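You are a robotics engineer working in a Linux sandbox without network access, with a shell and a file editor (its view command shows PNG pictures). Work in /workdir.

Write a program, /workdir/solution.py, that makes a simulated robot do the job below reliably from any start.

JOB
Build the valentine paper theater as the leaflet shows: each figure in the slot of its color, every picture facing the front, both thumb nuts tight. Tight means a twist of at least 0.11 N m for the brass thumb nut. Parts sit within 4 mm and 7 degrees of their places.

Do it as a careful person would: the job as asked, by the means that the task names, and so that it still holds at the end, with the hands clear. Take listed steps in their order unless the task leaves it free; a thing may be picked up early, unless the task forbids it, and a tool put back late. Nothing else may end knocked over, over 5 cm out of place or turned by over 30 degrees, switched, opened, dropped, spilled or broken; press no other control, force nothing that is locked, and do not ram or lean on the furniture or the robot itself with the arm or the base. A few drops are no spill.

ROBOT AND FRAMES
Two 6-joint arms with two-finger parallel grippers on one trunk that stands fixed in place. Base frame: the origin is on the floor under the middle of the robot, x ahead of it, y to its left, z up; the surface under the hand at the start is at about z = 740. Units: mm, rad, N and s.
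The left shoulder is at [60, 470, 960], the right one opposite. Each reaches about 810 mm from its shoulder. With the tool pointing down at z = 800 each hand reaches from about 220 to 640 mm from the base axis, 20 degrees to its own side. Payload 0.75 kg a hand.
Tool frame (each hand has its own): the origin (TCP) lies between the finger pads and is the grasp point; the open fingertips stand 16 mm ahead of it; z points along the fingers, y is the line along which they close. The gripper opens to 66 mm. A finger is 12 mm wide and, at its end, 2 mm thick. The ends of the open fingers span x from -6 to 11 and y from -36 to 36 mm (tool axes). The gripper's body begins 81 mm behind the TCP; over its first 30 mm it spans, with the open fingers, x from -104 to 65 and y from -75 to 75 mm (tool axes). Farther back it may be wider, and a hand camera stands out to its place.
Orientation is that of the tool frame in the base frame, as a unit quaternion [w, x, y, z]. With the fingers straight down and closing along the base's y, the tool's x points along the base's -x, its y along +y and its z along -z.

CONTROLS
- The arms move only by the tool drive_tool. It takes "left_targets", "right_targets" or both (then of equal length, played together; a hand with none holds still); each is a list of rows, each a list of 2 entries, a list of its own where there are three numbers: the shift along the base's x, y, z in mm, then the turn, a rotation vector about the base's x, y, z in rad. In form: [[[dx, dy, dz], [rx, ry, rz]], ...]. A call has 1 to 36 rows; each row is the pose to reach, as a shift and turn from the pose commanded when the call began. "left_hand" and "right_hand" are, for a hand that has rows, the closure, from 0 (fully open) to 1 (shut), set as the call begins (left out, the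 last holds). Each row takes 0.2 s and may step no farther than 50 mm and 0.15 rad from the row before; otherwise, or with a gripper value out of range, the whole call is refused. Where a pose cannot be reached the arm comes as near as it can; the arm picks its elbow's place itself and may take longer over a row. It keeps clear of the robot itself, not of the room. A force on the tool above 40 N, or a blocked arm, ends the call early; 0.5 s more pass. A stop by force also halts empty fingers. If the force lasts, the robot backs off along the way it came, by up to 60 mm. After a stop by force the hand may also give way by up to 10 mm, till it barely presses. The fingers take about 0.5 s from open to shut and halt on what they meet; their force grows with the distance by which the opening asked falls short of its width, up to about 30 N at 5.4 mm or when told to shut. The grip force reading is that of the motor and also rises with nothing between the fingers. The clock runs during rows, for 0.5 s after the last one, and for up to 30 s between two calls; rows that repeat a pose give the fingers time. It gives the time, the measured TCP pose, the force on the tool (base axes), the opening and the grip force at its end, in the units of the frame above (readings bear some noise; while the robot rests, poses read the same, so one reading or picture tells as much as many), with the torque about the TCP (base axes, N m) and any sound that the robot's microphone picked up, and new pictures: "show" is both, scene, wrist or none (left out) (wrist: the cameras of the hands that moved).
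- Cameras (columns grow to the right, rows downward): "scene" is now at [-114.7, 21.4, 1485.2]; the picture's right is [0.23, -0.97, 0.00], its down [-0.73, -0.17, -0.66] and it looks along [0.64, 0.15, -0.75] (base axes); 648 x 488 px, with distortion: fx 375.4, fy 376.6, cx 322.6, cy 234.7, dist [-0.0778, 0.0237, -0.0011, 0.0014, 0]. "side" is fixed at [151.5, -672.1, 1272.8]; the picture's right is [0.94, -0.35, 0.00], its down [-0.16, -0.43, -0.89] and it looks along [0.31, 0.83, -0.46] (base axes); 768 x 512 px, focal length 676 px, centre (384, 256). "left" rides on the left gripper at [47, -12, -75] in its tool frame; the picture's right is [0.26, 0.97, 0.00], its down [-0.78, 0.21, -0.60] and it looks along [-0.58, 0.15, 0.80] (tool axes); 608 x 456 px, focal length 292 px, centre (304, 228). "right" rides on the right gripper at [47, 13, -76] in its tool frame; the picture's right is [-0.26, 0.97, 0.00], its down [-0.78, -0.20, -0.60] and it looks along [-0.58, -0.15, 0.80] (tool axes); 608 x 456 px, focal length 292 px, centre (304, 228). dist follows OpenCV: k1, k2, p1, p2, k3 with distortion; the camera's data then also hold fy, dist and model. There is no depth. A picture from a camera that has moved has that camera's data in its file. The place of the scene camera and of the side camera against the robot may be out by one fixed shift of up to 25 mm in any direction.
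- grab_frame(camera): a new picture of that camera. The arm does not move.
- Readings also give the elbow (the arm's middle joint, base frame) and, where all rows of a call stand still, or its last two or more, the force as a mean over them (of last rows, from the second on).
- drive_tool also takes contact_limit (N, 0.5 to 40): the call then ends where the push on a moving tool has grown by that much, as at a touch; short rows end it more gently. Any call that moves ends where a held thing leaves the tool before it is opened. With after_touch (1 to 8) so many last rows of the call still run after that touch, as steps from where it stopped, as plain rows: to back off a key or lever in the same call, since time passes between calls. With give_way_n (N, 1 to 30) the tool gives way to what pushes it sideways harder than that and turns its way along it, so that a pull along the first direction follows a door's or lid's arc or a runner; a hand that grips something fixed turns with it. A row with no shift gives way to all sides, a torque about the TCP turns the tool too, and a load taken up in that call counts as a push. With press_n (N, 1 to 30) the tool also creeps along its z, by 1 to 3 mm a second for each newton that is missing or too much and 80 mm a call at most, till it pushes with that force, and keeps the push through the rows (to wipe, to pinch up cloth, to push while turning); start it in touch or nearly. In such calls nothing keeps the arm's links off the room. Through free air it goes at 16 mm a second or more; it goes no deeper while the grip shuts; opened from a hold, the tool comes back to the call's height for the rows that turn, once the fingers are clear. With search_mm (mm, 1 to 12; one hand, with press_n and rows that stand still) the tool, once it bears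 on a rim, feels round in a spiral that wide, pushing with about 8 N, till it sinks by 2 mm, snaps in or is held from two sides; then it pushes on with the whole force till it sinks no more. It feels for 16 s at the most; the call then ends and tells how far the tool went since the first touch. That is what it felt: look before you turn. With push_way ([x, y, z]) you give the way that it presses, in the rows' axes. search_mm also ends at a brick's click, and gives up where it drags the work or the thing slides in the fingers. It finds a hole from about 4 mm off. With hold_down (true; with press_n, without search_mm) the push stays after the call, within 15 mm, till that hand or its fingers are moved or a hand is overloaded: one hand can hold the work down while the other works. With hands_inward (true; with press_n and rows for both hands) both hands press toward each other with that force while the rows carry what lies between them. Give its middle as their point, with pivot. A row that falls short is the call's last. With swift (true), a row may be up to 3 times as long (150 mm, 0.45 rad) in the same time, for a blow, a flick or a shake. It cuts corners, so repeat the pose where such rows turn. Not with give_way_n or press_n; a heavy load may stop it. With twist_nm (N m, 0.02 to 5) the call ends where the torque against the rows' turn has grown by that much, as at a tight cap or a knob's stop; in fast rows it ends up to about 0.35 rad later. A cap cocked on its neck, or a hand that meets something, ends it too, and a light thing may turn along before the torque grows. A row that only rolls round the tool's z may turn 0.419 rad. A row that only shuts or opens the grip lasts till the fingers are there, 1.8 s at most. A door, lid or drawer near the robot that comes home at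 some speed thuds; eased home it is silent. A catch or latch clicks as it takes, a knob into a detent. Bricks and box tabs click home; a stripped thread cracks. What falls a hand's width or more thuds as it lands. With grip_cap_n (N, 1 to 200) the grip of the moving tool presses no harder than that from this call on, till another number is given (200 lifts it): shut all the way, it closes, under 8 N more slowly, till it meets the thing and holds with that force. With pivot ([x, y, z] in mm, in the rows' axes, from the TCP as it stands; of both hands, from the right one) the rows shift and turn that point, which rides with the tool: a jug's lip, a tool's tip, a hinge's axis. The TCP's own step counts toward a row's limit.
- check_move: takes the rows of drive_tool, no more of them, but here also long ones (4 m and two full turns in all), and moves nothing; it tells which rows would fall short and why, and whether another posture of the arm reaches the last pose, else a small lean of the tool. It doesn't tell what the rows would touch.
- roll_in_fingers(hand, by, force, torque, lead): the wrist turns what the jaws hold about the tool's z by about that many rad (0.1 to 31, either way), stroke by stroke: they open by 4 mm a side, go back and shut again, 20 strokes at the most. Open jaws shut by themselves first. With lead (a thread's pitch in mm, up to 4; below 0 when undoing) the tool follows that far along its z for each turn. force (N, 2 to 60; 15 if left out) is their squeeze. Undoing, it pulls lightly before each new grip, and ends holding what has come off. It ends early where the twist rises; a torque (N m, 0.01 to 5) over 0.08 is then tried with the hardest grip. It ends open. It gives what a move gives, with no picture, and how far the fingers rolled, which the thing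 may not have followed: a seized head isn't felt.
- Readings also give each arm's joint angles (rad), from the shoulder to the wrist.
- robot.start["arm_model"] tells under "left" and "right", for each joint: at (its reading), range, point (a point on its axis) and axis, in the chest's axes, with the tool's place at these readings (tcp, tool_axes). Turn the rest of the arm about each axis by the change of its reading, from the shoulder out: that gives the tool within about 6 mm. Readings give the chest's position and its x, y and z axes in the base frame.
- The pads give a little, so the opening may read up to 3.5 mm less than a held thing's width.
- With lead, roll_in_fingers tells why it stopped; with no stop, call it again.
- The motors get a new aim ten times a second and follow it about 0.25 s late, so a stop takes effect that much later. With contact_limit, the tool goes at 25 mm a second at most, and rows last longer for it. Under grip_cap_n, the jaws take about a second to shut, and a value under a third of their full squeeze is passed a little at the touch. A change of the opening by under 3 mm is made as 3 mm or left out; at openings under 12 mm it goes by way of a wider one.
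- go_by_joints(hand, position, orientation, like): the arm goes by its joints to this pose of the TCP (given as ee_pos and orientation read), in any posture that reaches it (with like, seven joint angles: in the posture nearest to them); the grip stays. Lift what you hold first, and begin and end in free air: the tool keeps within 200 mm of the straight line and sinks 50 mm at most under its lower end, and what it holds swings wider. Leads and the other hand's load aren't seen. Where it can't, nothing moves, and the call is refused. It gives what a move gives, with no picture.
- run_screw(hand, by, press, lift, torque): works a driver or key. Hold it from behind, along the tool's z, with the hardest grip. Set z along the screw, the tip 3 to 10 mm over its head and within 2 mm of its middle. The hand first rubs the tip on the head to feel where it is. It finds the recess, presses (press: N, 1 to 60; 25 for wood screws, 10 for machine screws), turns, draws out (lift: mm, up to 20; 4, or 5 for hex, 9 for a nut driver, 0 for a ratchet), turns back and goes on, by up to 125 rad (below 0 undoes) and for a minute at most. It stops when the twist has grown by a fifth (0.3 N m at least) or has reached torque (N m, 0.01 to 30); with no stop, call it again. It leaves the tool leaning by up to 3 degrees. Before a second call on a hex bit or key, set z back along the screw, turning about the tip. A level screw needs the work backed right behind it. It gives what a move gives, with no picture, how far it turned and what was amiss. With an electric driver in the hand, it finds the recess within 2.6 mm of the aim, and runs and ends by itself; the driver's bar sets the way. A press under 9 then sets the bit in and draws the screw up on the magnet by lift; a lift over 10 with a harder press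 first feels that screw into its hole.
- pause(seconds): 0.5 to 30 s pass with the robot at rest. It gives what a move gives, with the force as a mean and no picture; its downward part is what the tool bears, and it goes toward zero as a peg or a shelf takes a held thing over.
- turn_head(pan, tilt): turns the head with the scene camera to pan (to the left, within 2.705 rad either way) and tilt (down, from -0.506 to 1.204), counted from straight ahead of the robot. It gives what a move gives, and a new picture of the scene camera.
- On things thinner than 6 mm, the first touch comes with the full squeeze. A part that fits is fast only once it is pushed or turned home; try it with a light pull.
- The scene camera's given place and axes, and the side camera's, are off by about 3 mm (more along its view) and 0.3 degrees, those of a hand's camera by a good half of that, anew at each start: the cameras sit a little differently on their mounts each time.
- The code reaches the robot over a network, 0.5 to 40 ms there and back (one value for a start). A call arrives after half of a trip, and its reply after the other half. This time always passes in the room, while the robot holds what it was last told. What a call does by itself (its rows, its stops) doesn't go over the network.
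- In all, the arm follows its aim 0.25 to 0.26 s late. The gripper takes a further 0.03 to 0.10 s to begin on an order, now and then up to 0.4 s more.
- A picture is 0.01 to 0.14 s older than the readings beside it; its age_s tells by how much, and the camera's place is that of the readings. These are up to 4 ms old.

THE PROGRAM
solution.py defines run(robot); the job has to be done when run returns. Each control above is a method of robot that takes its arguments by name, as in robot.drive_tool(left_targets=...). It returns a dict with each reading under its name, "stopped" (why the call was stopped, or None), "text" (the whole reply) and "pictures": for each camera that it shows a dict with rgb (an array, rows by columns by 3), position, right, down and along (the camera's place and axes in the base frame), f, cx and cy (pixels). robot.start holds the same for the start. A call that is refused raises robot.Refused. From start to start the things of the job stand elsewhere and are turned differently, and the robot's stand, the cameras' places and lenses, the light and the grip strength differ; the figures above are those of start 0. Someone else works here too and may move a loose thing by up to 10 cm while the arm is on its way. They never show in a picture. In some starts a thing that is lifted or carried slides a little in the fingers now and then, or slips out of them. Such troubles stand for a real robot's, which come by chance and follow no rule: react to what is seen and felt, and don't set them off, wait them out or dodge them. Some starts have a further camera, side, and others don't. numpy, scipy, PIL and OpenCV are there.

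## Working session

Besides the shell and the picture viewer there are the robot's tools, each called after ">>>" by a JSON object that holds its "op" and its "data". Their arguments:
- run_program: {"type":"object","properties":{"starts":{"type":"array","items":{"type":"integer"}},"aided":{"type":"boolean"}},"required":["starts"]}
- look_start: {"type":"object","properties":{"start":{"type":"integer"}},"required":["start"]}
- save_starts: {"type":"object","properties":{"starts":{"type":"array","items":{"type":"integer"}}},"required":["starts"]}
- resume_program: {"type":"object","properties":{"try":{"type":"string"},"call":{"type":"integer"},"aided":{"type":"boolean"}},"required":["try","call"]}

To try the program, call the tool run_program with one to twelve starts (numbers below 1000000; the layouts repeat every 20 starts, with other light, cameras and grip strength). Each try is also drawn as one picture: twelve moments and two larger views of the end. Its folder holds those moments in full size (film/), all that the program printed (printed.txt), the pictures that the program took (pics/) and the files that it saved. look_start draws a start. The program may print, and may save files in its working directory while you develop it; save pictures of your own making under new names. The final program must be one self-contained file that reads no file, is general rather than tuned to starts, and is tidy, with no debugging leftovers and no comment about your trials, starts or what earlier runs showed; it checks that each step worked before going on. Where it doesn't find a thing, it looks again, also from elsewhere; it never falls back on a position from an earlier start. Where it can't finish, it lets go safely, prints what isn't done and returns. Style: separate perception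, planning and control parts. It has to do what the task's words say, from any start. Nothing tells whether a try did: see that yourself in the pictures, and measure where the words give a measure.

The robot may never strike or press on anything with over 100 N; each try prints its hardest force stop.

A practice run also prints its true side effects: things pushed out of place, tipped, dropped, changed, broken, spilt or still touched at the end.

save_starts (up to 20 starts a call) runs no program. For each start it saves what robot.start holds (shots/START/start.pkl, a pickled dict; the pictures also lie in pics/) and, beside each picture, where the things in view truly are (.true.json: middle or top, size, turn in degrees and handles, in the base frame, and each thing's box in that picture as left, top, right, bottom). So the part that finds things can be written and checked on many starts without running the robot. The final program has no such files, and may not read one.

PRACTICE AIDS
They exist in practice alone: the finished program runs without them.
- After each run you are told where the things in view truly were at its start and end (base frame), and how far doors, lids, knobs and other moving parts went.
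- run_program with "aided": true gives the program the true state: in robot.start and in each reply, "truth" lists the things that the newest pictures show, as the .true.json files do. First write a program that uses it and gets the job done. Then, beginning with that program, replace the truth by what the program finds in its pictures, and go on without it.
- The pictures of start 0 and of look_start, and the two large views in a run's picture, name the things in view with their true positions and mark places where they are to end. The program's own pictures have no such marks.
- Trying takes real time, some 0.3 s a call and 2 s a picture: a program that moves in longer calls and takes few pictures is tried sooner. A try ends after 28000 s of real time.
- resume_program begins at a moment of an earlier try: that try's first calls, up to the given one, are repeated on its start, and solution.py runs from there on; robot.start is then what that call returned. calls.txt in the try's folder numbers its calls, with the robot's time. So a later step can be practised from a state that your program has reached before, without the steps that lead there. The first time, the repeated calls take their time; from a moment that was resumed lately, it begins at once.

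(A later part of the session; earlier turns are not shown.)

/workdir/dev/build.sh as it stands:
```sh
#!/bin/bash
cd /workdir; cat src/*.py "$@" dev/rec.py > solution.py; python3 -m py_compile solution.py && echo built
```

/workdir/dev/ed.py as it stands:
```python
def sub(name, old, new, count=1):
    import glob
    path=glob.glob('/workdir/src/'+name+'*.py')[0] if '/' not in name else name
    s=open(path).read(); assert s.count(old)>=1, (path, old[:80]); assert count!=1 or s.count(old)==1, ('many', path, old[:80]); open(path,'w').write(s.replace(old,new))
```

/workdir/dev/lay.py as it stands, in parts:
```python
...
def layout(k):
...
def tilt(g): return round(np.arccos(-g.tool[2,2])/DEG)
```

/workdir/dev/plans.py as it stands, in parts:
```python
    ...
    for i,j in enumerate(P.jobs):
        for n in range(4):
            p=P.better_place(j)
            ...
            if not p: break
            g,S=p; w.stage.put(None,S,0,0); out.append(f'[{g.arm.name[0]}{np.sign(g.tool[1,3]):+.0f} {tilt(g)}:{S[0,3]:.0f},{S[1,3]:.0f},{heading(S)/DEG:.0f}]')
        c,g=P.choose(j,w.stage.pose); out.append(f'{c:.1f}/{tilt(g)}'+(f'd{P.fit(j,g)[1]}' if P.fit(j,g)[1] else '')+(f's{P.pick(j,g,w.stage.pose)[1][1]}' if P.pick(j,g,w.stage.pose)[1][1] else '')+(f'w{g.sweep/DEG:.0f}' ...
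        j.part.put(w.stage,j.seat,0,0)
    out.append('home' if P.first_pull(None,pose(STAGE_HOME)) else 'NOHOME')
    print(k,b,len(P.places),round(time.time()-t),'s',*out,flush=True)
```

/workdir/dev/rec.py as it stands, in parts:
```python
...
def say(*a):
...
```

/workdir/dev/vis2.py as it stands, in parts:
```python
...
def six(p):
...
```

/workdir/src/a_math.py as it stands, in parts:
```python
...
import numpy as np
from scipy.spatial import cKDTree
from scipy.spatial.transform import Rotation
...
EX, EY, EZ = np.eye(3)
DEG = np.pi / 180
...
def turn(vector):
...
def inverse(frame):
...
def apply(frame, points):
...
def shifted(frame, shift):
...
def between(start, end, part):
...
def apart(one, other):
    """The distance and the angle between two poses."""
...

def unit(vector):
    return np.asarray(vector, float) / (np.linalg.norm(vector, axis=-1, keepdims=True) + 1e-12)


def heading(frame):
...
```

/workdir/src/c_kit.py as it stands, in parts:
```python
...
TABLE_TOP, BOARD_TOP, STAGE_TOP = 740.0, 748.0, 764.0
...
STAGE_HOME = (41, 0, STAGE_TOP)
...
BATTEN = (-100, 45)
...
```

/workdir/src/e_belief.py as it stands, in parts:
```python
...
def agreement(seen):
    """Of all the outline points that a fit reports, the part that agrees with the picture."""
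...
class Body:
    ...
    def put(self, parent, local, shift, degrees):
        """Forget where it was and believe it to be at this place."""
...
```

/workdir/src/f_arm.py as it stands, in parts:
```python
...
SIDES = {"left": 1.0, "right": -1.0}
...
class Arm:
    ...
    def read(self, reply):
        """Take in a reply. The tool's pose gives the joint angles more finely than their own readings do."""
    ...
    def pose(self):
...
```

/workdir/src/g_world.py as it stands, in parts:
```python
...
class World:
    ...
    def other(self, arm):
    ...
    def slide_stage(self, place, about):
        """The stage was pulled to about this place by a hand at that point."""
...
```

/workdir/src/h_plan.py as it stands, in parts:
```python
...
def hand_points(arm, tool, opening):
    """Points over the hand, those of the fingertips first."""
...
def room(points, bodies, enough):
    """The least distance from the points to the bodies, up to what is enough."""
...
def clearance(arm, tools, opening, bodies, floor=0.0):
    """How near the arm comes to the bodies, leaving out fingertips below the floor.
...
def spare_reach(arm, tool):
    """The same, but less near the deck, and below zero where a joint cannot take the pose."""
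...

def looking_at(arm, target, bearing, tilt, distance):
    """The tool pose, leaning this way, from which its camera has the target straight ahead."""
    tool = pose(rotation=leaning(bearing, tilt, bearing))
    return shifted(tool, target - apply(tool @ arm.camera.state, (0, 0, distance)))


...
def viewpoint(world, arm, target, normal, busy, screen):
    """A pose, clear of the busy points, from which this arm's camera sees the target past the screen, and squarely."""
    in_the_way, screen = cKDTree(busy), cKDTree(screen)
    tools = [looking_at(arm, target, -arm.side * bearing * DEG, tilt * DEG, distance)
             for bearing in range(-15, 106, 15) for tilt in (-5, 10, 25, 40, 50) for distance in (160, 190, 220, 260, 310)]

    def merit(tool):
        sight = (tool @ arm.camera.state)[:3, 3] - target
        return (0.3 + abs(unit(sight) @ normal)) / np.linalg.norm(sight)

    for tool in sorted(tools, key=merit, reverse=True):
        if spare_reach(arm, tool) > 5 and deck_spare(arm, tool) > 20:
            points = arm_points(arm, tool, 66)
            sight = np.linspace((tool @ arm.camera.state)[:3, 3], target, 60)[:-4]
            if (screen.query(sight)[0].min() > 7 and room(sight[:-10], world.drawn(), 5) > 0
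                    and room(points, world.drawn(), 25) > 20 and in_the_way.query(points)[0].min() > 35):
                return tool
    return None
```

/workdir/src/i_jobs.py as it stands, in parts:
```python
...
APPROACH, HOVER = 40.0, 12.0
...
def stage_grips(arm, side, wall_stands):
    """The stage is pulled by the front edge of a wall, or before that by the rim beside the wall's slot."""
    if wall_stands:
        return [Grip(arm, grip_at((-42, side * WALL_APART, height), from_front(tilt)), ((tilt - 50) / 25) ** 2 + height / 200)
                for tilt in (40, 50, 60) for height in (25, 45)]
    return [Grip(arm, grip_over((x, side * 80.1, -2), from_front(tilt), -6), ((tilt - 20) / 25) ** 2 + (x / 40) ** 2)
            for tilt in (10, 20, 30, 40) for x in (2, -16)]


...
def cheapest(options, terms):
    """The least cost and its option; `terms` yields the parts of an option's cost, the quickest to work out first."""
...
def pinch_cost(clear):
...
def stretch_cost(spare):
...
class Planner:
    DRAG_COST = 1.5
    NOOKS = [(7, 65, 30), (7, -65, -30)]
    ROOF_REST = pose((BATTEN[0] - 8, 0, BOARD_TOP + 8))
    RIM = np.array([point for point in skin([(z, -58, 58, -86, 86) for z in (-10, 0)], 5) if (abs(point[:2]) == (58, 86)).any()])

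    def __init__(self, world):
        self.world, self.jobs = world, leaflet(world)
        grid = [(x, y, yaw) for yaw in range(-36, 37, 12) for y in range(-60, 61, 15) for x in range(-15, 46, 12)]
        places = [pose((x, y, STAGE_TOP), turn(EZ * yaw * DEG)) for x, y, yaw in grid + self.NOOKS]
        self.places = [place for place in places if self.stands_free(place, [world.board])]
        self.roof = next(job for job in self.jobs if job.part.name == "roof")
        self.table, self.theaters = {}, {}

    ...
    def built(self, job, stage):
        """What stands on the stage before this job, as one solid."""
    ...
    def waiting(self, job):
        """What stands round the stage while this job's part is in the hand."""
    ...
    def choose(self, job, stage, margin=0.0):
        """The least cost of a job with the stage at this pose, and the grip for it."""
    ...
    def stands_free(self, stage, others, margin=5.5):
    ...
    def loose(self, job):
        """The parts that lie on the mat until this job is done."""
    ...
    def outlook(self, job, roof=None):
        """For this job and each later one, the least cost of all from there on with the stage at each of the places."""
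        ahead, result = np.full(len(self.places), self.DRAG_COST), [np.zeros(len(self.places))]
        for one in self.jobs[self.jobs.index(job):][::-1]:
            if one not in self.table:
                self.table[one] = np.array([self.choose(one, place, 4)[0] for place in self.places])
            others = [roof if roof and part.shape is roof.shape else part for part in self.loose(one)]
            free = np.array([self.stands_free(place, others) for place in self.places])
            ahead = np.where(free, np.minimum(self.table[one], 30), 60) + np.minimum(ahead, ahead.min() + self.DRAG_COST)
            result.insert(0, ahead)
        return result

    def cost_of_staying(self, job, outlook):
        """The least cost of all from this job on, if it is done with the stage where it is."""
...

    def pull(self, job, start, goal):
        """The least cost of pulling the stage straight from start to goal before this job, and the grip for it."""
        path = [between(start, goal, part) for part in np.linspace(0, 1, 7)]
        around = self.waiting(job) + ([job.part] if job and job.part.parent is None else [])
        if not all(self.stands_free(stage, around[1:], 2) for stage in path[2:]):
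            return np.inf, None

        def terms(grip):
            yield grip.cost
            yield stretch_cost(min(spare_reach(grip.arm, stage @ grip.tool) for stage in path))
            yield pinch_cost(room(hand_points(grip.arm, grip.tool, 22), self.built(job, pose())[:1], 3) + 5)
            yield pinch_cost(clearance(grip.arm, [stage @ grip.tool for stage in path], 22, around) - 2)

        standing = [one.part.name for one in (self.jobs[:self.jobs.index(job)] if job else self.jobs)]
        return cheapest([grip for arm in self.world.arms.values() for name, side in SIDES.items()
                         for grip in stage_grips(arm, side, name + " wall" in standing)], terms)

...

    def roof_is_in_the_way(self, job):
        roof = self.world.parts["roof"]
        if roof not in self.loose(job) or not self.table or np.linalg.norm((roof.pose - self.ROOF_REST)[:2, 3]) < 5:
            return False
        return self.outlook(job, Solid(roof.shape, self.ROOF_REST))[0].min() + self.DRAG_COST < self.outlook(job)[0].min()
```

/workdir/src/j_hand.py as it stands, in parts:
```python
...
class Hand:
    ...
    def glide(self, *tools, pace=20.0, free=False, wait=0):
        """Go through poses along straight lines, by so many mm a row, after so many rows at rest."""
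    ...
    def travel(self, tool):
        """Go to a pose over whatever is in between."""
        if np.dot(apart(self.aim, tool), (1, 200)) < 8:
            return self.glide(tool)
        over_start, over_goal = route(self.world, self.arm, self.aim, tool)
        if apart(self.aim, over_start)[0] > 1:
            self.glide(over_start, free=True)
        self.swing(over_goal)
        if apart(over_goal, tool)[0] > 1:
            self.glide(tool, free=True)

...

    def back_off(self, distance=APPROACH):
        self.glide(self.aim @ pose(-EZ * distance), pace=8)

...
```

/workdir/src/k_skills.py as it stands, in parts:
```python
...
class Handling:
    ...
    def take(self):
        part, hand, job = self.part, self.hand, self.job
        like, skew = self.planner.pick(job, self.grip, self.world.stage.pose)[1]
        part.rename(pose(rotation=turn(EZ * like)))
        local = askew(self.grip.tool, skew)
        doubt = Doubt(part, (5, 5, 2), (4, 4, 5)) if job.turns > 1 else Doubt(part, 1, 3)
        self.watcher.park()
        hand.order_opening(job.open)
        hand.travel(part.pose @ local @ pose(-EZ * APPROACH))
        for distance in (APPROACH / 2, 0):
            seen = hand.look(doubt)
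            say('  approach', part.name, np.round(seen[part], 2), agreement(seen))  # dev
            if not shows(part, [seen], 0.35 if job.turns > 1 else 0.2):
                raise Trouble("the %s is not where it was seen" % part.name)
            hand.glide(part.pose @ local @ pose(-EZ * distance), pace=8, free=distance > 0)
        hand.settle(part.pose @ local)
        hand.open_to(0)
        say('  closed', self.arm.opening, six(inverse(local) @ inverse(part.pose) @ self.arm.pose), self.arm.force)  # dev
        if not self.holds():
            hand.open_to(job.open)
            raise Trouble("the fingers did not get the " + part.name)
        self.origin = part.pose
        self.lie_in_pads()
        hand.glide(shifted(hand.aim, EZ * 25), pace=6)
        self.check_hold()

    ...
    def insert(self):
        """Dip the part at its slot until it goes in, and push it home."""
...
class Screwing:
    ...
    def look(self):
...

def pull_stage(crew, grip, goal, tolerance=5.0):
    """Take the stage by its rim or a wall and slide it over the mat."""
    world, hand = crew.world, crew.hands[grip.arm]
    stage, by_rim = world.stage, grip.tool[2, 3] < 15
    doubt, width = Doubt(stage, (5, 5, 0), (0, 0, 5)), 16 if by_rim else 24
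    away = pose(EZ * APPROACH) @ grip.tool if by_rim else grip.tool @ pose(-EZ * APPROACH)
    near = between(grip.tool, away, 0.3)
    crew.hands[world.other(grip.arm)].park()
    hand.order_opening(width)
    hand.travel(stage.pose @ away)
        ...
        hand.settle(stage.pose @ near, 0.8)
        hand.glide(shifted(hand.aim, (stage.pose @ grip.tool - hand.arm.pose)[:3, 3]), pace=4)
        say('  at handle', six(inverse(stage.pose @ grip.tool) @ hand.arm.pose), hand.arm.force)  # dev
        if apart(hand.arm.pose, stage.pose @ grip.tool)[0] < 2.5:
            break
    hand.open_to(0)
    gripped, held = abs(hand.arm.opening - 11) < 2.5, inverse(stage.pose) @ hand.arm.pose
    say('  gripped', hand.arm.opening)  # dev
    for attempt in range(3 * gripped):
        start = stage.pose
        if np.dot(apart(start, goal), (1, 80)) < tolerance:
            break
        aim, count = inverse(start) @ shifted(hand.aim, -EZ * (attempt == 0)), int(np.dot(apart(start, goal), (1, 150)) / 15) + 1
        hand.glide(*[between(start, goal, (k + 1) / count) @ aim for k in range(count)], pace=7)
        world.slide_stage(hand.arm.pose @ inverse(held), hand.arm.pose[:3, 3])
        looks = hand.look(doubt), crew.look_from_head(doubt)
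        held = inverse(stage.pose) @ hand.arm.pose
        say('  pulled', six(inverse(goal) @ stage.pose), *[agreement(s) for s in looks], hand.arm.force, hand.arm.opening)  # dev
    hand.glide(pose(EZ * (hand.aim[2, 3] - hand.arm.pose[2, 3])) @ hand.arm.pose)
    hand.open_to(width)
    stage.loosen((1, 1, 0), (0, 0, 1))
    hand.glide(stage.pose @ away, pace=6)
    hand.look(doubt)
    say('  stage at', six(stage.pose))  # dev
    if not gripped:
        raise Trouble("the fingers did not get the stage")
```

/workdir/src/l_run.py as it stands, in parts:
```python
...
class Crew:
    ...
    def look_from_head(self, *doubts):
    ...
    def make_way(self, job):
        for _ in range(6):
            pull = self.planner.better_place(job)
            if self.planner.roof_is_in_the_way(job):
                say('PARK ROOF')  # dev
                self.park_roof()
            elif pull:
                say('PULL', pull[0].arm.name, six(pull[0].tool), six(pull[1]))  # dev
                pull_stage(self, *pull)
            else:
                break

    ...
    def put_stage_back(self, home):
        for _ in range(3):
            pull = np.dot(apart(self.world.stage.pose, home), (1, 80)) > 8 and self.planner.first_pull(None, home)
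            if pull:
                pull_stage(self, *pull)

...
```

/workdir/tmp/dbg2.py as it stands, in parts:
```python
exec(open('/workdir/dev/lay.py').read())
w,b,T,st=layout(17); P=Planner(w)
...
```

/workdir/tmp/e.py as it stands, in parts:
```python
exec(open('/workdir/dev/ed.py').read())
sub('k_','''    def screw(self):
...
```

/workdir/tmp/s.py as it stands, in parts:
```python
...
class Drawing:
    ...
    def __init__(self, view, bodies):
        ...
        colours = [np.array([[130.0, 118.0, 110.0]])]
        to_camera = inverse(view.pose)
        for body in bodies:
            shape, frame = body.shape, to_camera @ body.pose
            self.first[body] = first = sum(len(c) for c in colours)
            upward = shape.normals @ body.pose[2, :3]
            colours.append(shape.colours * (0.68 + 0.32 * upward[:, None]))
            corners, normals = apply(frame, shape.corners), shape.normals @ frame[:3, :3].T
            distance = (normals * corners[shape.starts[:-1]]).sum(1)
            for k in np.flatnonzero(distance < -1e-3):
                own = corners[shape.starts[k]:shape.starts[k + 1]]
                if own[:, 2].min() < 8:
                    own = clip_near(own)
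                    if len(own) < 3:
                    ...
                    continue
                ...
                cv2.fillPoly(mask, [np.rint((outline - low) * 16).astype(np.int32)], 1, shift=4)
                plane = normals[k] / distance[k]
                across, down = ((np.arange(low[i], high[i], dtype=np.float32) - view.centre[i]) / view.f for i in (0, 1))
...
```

```bash
cd /workdir && export OMP_NUM_THREADS=1 OPENBLAS_NUM_THREADS=1 && python3 - <<'E'
exec(open('dev/ed.py').read())
sub('i_','''        grid = [(x, y, yaw) for yaw in range(-36, 37, 12) for y in range(-60, 61, 15) for x in range(-15, 46, 12)]
        places = [pose((x, y, STAGE_TOP), turn(EZ * yaw * DEG)) for x, y, yaw in grid + self.NOOKS]
''','''        places = [pose((x, y, STAGE_TOP), turn(EZ * yaw * DEG))
                  for yaw in range(-50, 51, 10) for y in range(-65, 66, 13) for x in range(-17, 44, 12)]
''')
sub('i_','''    NOOKS = [(7, 65, 30), (7, -65, -30)]
''','')
sub('i_','''pose((BATTEN[0] - 8, 0, BOARD_TOP + 8))''','''pose((BATTEN[0] - 50, 0, BOARD_TOP))''')
sub('i_','''                self.table[one] = np.array([self.choose(one, place, 4)[0] for place in self.places])
''','''                standing = [later.part for later in self.jobs[self.jobs.index(one):] if later.turns == 1]
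                self.table[one] = np.array([self.choose(one, place, 4)[0] if self.stands_free(place, standing) else np.inf
                                            for place in self.places])
''')
E
(python3 dev/plans.py "[6,17,5]" > tmp/p1.txt 2>&1 &) ; python3 dev/plans.py "[0,18,7,2]" > tmp/p2.txt 2>&1; sleep 30; cat tmp/p1.txt tmp/p2.txt
```

```text
6 [560.0, -27.0] 287 126 s PARK [l+1 40:-5,-52,-30] 0.1/30 - 0.6/30 [l+1 40:7,-13,-10] [r-1 30:-5,39,20] 1.2/38 0.5/35 [l+1 50:7,-65,-40] 0.2/35 2.9/38s-12 [r-1 40:7,65,40] 0.9/42d10 [r-1 40:7,-65,-40] 0.7/30d5 [l+1 50:-5,52,30] 3.8/46d10s12 1.5/40 2.5/24w36 [l+1 50:7,-65,-40] 1.4/8w54 [r-1 50:7,65,30] 1.6/50 0.1/38 home
17 [560.0, 23.0] 287 123 s PARK [l+1 40:-5,-52,-30] 1.1/38 [l+1 30:7,-26,0] [l+1 20:-5,-26,30] 0.8/38 [l+1 20:-5,-39,0] [l+1 30:-5,-39,-20] 1.2/38 [l+1 30:-5,0,0] 2.3/54 0.2/35 0.4/35 [l+1 40:7,-65,-40] 3.5/42d5s-12 [l+1 40:7,65,40] 0.7/30d5 [l+1 40:7,-65,-40] 0.9/38d5 [l+1 40:-5,52,20] 3.4/38d5s12 1.6/40 1.6/16w54 [l+1 40:7,-65,-40] 2.2/16w36 [l+1 40:-5,52,30] 1.6/50 0.0/30 home
0 [460.0, 73.0] 287 108 s PARK [l+1 30:-5,-26,-10] 0.7/38 0.0/30 0.6/38 0.2/30 0.0/25 0.0/25 1.4/42d5s-2 0.7/38d5 0.9/38d5 0.5/22s2 0.1/20 0.9/0w144 1.9/16w36 1.6/50 0.0/30 home
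18 [410.0, -27.0] 287 55 s 0.0/30 0.4/30 0.4/30 0.4/38 0.0/25 0.0/25 0.4/38s-2 [r-1 50:-5,26,0] 0.5/30d5 0.4/22 0.5/22s2 0.2/20 0.8/0w144 0.7/0w144 1.8/45 0.0/30 home
7 [460.0, -27.0] 287 116 s 0.2/30 PARK [r-1 30:-5,0,0] 0.4/38 0.4/30 0.4/38 0.0/25 0.0/25 0.5/38s-2 1.2/46d10 0.5/30d5 0.7/30d5s2 0.3/30 1.8/16w36 0.9/0w144 1.6/50 0.1/38 home
2 [410.0, 23.0] 287 59 s 0.2/30 0.0/30 0.6/30 0.2/30 0.0/25 0.0/25 [l-1 50:-5,-13,0] 0.3/38s-2 0.5/30d5 0.5/30d5 0.5/22s2 0.1/20 0.8/0w144 0.7/0w144 1.8/45 0.0/30 home
```

```bash
cd /workdir && export OMP_NUM_THREADS=1 OPENBLAS_NUM_THREADS=1 && cat > tmp/dbg.py <<'E'
exec(open('/workdir/dev/lay.py').read())
w,b,T,st=layout(6); P=Planner(w)
w.parts['roof'].put(None,P.ROOF_REST,0,0)
P.jobs[0].part.put(w.stage,P.jobs[0].seat,0,0)
w.stage.put(None,pose((-5,-52,764),turn(EZ*-30*DEG)),0,0)
j=P.jobs[1]; start=w.stage.pose
standing=[l.part for l in P.jobs[1:] if l.turns==1]
tab=np.array([P.choose(j,p,4)[0] if P.stands_free(p,standing) else np.inf for p in P.places])
for i in np.argsort(tab)[:6]:
    goal=P.places[i]; print(six(goal)[[0,1,5]],tab[i],P.stands_free(goal,P.loose(j)))
    for v in ((7,0,0),(7,0,20),(19,0,20),(7,-13,10),(7,0,40)):
        via=pose((v[0],v[1],764),turn(EZ*v[2]*DEG)); print('   ',v,P.pull(j,start,via)[0],P.pull(j,via,goal)[0],[P.stands_free(between(via,goal,t),P.waiting(j)[1:],2) for t in (.3,.5,.7,1)])
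E
python3 tmp/dbg.py 2>&1 | head -24
```

```text
[ -5. -13.  50.] 1.169713032390392 True
    (7, 0, 0) inf inf [True, np.False_, np.False_, True]
    (7, 0, 20) inf inf [np.False_, np.False_, True, True]
    (19, 0, 20) inf inf [np.False_, np.True_, True, True]
    (7, -13, 10) inf inf [np.False_, np.False_, True, True]
    (7, 0, 40) inf 1.8058275959097525 [True, True, True, True]
[ 7.  0. 50.] 1.177380188714507 True
    (7, 0, 0) inf inf [True, np.False_, np.False_, True]
    (7, 0, 20) inf inf [np.False_, np.False_, np.False_, True]
    (19, 0, 20) inf inf [np.True_, np.False_, True, True]
    (7, -13, 10) inf inf [np.False_, np.False_, np.True_, True]
    (7, 0, 40) inf 1.088856311376238 [True, True, True, True]
[  7. -13.  50.] 1.5258456471457749 True
    (7, 0, 0) inf inf [True, np.False_, True, True]
    (7, 0, 20) inf inf [np.False_, np.True_, True, True]
    (19, 0, 20) inf inf [np.True_, True, True, True]
    (7, -13, 10) inf inf [np.False_, True, True, True]
    (7, 0, 40) inf 1.088856311376238 [True, True, True, True]
[ -5. -26.  40.] 1.7172988245597405 True
    (7, 0, 0) inf inf [True, np.False_, np.True_, True]
    (7, 0, 20) inf inf [np.False_, np.False_, True, True]
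    (19, 0, 20) inf inf [np.False_, True, True, True]
    (7, -13, 10) inf inf [np.False_, np.True_, True, True]
    (7, 0, 40) inf 1.088856311376238 [True, True, True, True]
```

```bash
cd /workdir && grep -h -E "PULL|pulled|gripped|stage at" runs/023_start*/out.txt | cut -c1-170 | head -40
```

```text
33 PULL left [-21.1  80.1  12.8   0.  150.    0. ] [-15. -15. 764.   0.   0.   0.]
44   gripped 11.1
47   pulled [ 9.6  6.6  0.  -0.   0.   2.2] 0.78 0.72 [ 6.  -6.1 -4.7] 11.1
50   pulled [-1.2 -0.8  0.   0.   0.  -0.5] 0.81 0.71 [ 4.9 -4.9 -4.7] 11.1
54   stage at [-16.2 -16.8 764.    0.    0.   -0.6]
33 PULL right [-21.1 -80.1  12.8   0.  150.    0. ] [-15.   0. 764.   0.   0.   0.]
42   gripped 11.2
45   pulled [ 4.6 -2.6  0.  -0.  -0.  -1. ] 0.78 0.71 [ 7.4  8.1 -5.3] 11.2
48   pulled [ 3.5 -2.8  0.  -0.  -0.  -0.9] 0.79 0.72 [ 7.5  7.5 -4.6] 11.2
51   pulled [-0.4 -0.4  0.  -0.   0.  -0.1] 0.8 0.71 [ 4.   3.3 -4.9] 11.2
55   stage at [-15.4   0.4 764.   -0.   -0.    0.3]
46 PULL left [-24.1  80.1  12.3   0.  140.    0. ] [ -3. -30. 764.   0.   0. -12.]
68   gripped 11.1
71   pulled [7.6 9.8 0.  0.  0.  2.1] 0.76 0.7 [ 4.5 -2.6 -3.2] 11.1
74   pulled [ 5.1  7.5 -0.   0.   0.   1.2] 0.76 0.71 [ 7.  -4.9 -3.6] 11.3
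77   pulled [-6.8 -9.1  0.   0.   0.  -1.7] 0.76 0.68 [ 7.3 -7.  -4.4] 11.1
81   stage at [-10.9 -39.4 764.    0.    0.  -14. ]
35 PULL left [-21.1  80.1  12.8   0.  150.    0. ] [-15. -30. 764.   0.   0.   0.]
46   gripped 11.3
49   pulled [ 6.3  5.3 -0.  -0.  -0.   1.3] 0.81 0.71 [ 6.2 -4.1 -4.5] 11.3
52   pulled [-0.2  0.1  0.   0.   0.   0.4] 0.82 0.7 [ 5.9 -4.4 -5. ] 11.3
56   stage at [-14.6 -31.6 764.    0.    0.    0.3]
33 PULL right [-21.1 -80.1  12.8   0.  150.    0. ] [-15.   0. 764.   0.   0.   0.]
44   gripped 11.2
47   pulled [10.8 -5.3  0.  -0.   0.  -1.5] 0.75 0.71 [ 7.9  6.3 -2.8] 11.2
50   pulled [-0.9 -1.2  0.   0.   0.  -0.1] 0.8 0.7 [ 8.7  7.2 -3.3] 11.2
54   stage at [-15.8  -0.5 764.    0.    0.    0.1]
35 PULL left [-21.1  80.1  12.8   0.  150.    0. ] [ -3. -30. 764.   0.   0. -12.]
46   gripped 11.1
49   pulled [ 5.2  6.2 -0.  -0.  -0.   1.8] 0.76 0.73 [ 4.8 -3.2 -3.7] 11.1
52   pulled [ 0.3  0.4  0.   0.  -0.   0.3] 0.74 0.72 [ 3.9 -2.3 -3.5] 11.1
56   stage at [ -2.3 -29.9 764.    0.   -0.  -12. ]
33 PULL left [-24.1  80.1  12.3   0.  140.    0. ] [ -3. -30. 764.   0.   0. -12.]
44   gripped 11.2
47   pulled [ 6.9  8.6  0.  -0.  -0.   1.8] 0.76 0.67 [ 8.9 -7.8 -4.7] 11.2
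50   pulled [ 1.2  0.4 -0.   0.  -0.   0.4] 0.76 0.67 [ 9.  -8.5 -3.5] 11.4
54   stage at [ -1.1 -32.  764.    0.   -0.  -11.8]
33 PULL left [-21.1  80.1  12.8   0.  150.    0. ] [ -3. -30. 764.   0.   0. -12.]
44   gripped 11.2
47   pulled [ 7.9  8.2 -0.  -0.  -0.   2.1] 0.75 0.74 [ 9.6 -7.5 -4.7] 11.2
```

```bash
cd /workdir && export OMP_NUM_THREADS=1 OPENBLAS_NUM_THREADS=1 && python3 - <<'E'
exec(open('dev/ed.py').read())
import re
p='src/i_jobs.py'; s=open(p).read()
a=s.index('    def pull(self, job, start, goal):'); b=s.index('    def roof_is_in_the_way')
s=s[:a]+'''    def round_stage(self, job):
        """What stands round the stage before this job."""
        return self.waiting(job)[1:] + ([job.part] if job and job.part.parent is None else [])

    def ways(self, job, goals):
        """For each goal to which the stage can slide before this job: the poses at which its way there bends."""
        around = self.round_stage(job)
        nodes = [self.world.stage.pose] + goals + [place for place in self.places if self.stands_free(place, around)]
        spots = np.array([(*node[:2, 3], 100 * heading(node)) for node in nodes])
        lengths = np.zeros((len(nodes),) * 2)
        for a, b in cKDTree(spots).query_pairs(23):
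            clear = room(apply(between(nodes[a], nodes[b], 0.5), self.RIM), around, 12) + 4 * (a == 0)
            lengths[a, b] = (clear > 2) * (np.linalg.norm(spots[a] - spots[b]) + 0.1) * (1 + 12 / max(clear, 2))
        before = dijkstra(lengths, directed=False, indices=0, return_predecessors=True)[1]
        for node in range(1, len(goals) + 1):
            way = [node]
            while way[0] > 0:
                way.insert(0, before[way[0]])
            if way[0] == 0:
                yield self.straightened([nodes[k] for k in way], around)

    def straightened(self, way, around):
        if len(way) < 3:
            return way
        end = next((k for k in range(len(way) - 1, 1, -1)
                    if all(self.stands_free(stage, around, 4) for stage in along([way[0], way[k]])[2:])), 1)
        return way[:1] + self.straightened(way[end:], around)

    def pull(self, job, way):
        """The least cost of pulling the stage along a way before this job, and the grip for it."""
        path = along(way)

        def terms(grip):
            yield grip.cost
            yield stretch_cost(min(spare_reach(grip.arm, stage @ grip.tool) for stage in path))
            yield pinch_cost(room(hand_points(grip.arm, grip.tool, 22), self.built(job, pose())[:1], 3) + 5)
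            yield pinch_cost(clearance(grip.arm, [stage @ grip.tool for stage in path], 22, self.round_stage(job)) - 2)

        standing = [one.part.name for one in (self.jobs[:self.jobs.index(job)] if job else self.jobs)]
        return cheapest([grip for arm in self.world.arms.values() for name, side in SIDES.items()
                         for grip in stage_grips(arm, side, name + " wall" in standing)], terms)

    def first_pull(self, job, goals):
        """A grip, and as much of the way to the first goal within reach as that grip can go."""
        for way in self.ways(job, goals):
            shorter = [way[:end] + [between(way[end - 1], way[end], part)] for end in range(len(way) - 1, 0, -1) for part in (1, 0.5)]
            pulls = [(*self.pull(job, part), part) for part in shorter if part is shorter[0] or distance(part[0], part[-1]) > 15]
            _, grip, part = min(pulls, key=lambda pull: pull[0] + 2.5 * (pull[2] is not shorter[0]) + distance(pull[2][-1], way[-1]) / 50)
            if grip:
                return grip, part[1:]
        return None

    def better_place(self, job):
        """The pull that should come before this job, if any."""
        if self.choose(job, self.world.stage.pose)[0] < 1 and not self.table:
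            return None
        outlook = self.outlook(job)
        staying = self.cost_of_staying(job, outlook)
        goals = [self.places[k] for k in np.argsort(outlook[0])[:12]
                 if outlook[0][k] + self.DRAG_COST < staying and np.isfinite(self.table[job][k])]
        return self.first_pull(job, goals) if goals else None

'''+s[b:]
open(p,'w').write(s)
sub('a_','from scipy.spatial import cKDTree','from scipy.sparse.csgraph import dijkstra\nfrom scipy.spatial import cKDTree')
sub('a_','''def unit(vector):''','''def distance(one, other, radius=100):
    """About how far a point this far out moves from one pose to the other."""
    return np.dot(apart(one, other), (1, radius))


def along(way, spacing=12):
    """Poses spaced evenly along the straight lines between these."""
    return way[:1] + [between(start, end, part) for start, end in zip(way, way[1:])
                      for part in np.linspace(0, 1, int(distance(start, end) / spacing) + 2)[1:]]


def unit(vector):''')
sub('j_','np.dot(apart(self.aim, tool), (1, 200)) < 8','distance(self.aim, tool, 200) < 8')
sub('j_','''    def back_off(self, distance=APPROACH):
        self.glide(self.aim @ pose(-EZ * distance), pace=8)''','''    def back_off(self):
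        self.glide(self.aim @ pose(-EZ * APPROACH), pace=8)''')
sub('h_','def looking_at(arm, target, bearing, tilt, distance):','def looking_at(arm, target, bearing, tilt, how_far):')
sub('h_','(0, 0, distance)))','(0, 0, how_far)))')
sub('h_','tilt * DEG, distance)\n             for bearing in range(-15, 106, 15) for tilt in (-5, 10, 25, 40, 50) for distance in','tilt * DEG, how_far)\n             for bearing in range(-15, 106, 15) for tilt in (-5, 10, 25, 40, 50) for how_far in')
sub('d_','distance = (normals * corners','offsets = (normals * corners')
sub('d_','np.flatnonzero(distance < -1e-3)','np.flatnonzero(offsets < -1e-3)')
sub('d_','normals[k] / distance[k]','normals[k] / offsets[k]')
sub('k_','''        for distance in (APPROACH / 2, 0):''','''        for gap in (APPROACH / 2, 0):''')
sub('k_','pose(-EZ * distance), pace=8, free=distance > 0)','pose(-EZ * gap), pace=8, free=gap > 0)')
sub('k_','''def pull_stage(crew, grip, goal, tolerance=5.0):
    """Take the stage by its rim or a wall and slide it over the mat."""''','''def pull_stage(crew, grip, way):
    """Take the stage by its rim or a wall and slide it over the mat, through the poses of a way."""''')
sub('k_','''    for attempt in range(3 * gripped):
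        start = stage.pose
        if np.dot(apart(start, goal), (1, 80)) < tolerance:
            break
        aim, count = inverse(start) @ shifted(hand.aim, -EZ * (attempt == 0)), int(np.dot(apart(start, goal), (1, 150)) / 15) + 1
        hand.glide(*[between(start, goal, (k + 1) / count) @ aim for k in range(count)], pace=7)
        world.slide_stage(hand.arm.pose @ inverse(held), hand.arm.pose[:3, 3])
        looks = hand.look(doubt), crew.look_from_head(doubt)
        held = inverse(stage.pose) @ hand.arm.pose
        say('  pulled', six(inverse(goal) @ stage.pose), *[agreement(s) for s in looks], hand.arm.force, hand.arm.opening)  # dev
''','''    for goal in way * gripped:
        for part in (1, 0.9, 0.6):
            if distance(stage.pose, goal) < 5:
                break
            aim = inverse(stage.pose) @ shifted(hand.aim, -EZ * (goal is way[0] and part == 1))
            hand.glide(*[place @ aim for place in along([stage.pose, between(stage.pose, goal, part)])[1:]], pace=7)
            world.slide_stage(hand.arm.pose @ inverse(held), hand.arm.pose[:3, 3])
            looks = hand.look(doubt), crew.look_from_head(doubt)
            held = inverse(stage.pose) @ hand.arm.pose
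            say('  pulled', six(inverse(goal) @ stage.pose), *[agreement(s) for s in looks], hand.arm.force, hand.arm.opening)  # dev
        if distance(stage.pose, goal) > 20:
            break
''')
sub('l_','''pull = np.dot(apart(self.world.stage.pose, home), (1, 80)) > 8 and self.planner.first_pull(None, home)''','''pull = distance(self.world.stage.pose, home) > 10 and self.planner.first_pull(None, [home])''')
sub('l_',"six(pull[0].tool), six(pull[1]))","six(pull[0].tool), *[six(p)[[0, 1, 5]] for p in pull[1]])")
sub('/workdir/dev/plans.py',"g,S=p; w.stage","g,W=p; S=W[-1]; w.stage")
sub('/workdir/dev/plans.py',"{tilt(g)}:{S[0,3]","{tilt(g)}{\"~\"*(len(W)-1)}:{S[0,3]")
sub('/workdir/dev/plans.py',"first_pull(None,pose(STAGE_HOME))","first_pull(None,[pose(STAGE_HOME)])")
E
grep -n "distance" src/*.py | grep -v "def distance" | cut -c1-150
(python3 dev/plans.py "[6,5]" > tmp/p1.txt 2>&1 &) ; python3 dev/plans.py "[17,0]" > tmp/p2.txt 2>&1; sleep 30; cat tmp/p1.txt tmp/p2.txt
```

```text
src/a_math.py:79:    """The distance and the angle between two poses."""
src/a_math.py:91:                      for part in np.linspace(0, 1, int(distance(start, end) / spacing) + 2)[1:]]
src/g_world.py:22:        outside = cv2.distanceTransform(1 - inside, cv2.DIST_L2, 3) * cell
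src/h_plan.py:46:    """The least distance from the points to the bodies, up to what is enough."""
src/h_plan.py:128:        return min(deck_spare(arm, tool), room(points, bodies, 20)) > 18 and in_the_way.query(points, distance_upper_bound=25)[0].mi
src/i_jobs.py:328:            pulls = [(*self.pull(job, part), part) for part in shorter if part is shorter[0] or distance(part[0], part[-1]) > 15]
src/i_jobs.py:329:            _, grip, part = min(pulls, key=lambda pull: pull[0] + 2.5 * (pull[2] is not shorter[0]) + distance(pull[2][-1], way[-1])
src/j_hand.py:116:        if distance(self.aim, tool, 200) < 8:
src/k_skills.py:310:            if distance(stage.pose, goal) < 5:
src/k_skills.py:318:        if distance(stage.pose, goal) > 20:
src/l_run.py:181:            pull = distance(self.world.stage.pose, home) > 10 and self.planner.first_pull(None, [home])
6 [560.0, -27.0] 287 137 s PARK [l+1 40~:-5,-52,-30] 0.1/30 [l+1 40:-5,-39,-20] - 0.6/30 [r-1 20:-5,0,-0] [r-1 30:-5,39,20] 1.2/38 0.5/35 [l+1 50:7,-65,-40] 0.2/35 2.9/38s-12 [r-1 40:7,65,40] 0.9/42d10 [r-1 40:7,-65,-40] 0.7/30d5 [l+1 50:-5,52,30] 3.8/46d10s12 1.5/40 2.5/24w36 [l+1 50:7,-65,-40] 1.4/8w54 [r-1 60~:7,65,30] 1.6/50 0.1/38 home
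5 [510.0, 23.0] 287 134 s PARK [l+1 30:-5,-26,0] 0.8/30 1.1/38 0.9/42 0.9/42 0.0/25 0.2/35 3.2/46d20s-4 2.0/46d10 1.3/46d10 1.2/42d10s4 1.1/40 2.4/16w36 2.2/16w36 1.8/50 0.4/46 home
17 [560.0, 23.0] 287 134 s PARK [l+1 30~:-5,-52,-30] 1.1/38 [l+1 30~:7,-26,20] 1.9/46 [l+1 30:-5,-39,-20] 1.2/38 [l+1 30:-5,0,0] 2.3/54 0.2/35 0.4/35 [l+1 40:7,-65,-40] 3.5/42d5s-12 [l+1 40:7,65,40] 0.7/30d5 [l+1 40:7,-65,-40] 0.9/38d5 [l+1 40:-5,52,20] 3.4/38d5s12 1.6/40 1.6/16w54 [l+1 40:7,-65,-40] 2.2/16w36 [l+1 40:-5,52,30] 1.6/50 0.0/30 home
0 [460.0, 73.0] 287 111 s PARK [l+1 30:-5,-26,-10] 0.7/38 0.0/30 0.6/38 0.2/30 0.0/25 0.0/25 1.4/42d5s-2 0.7/38d5 0.9/38d5 0.5/22s2 0.1/20 0.9/0w144 1.9/16w36 1.6/50 0.0/30 home
```

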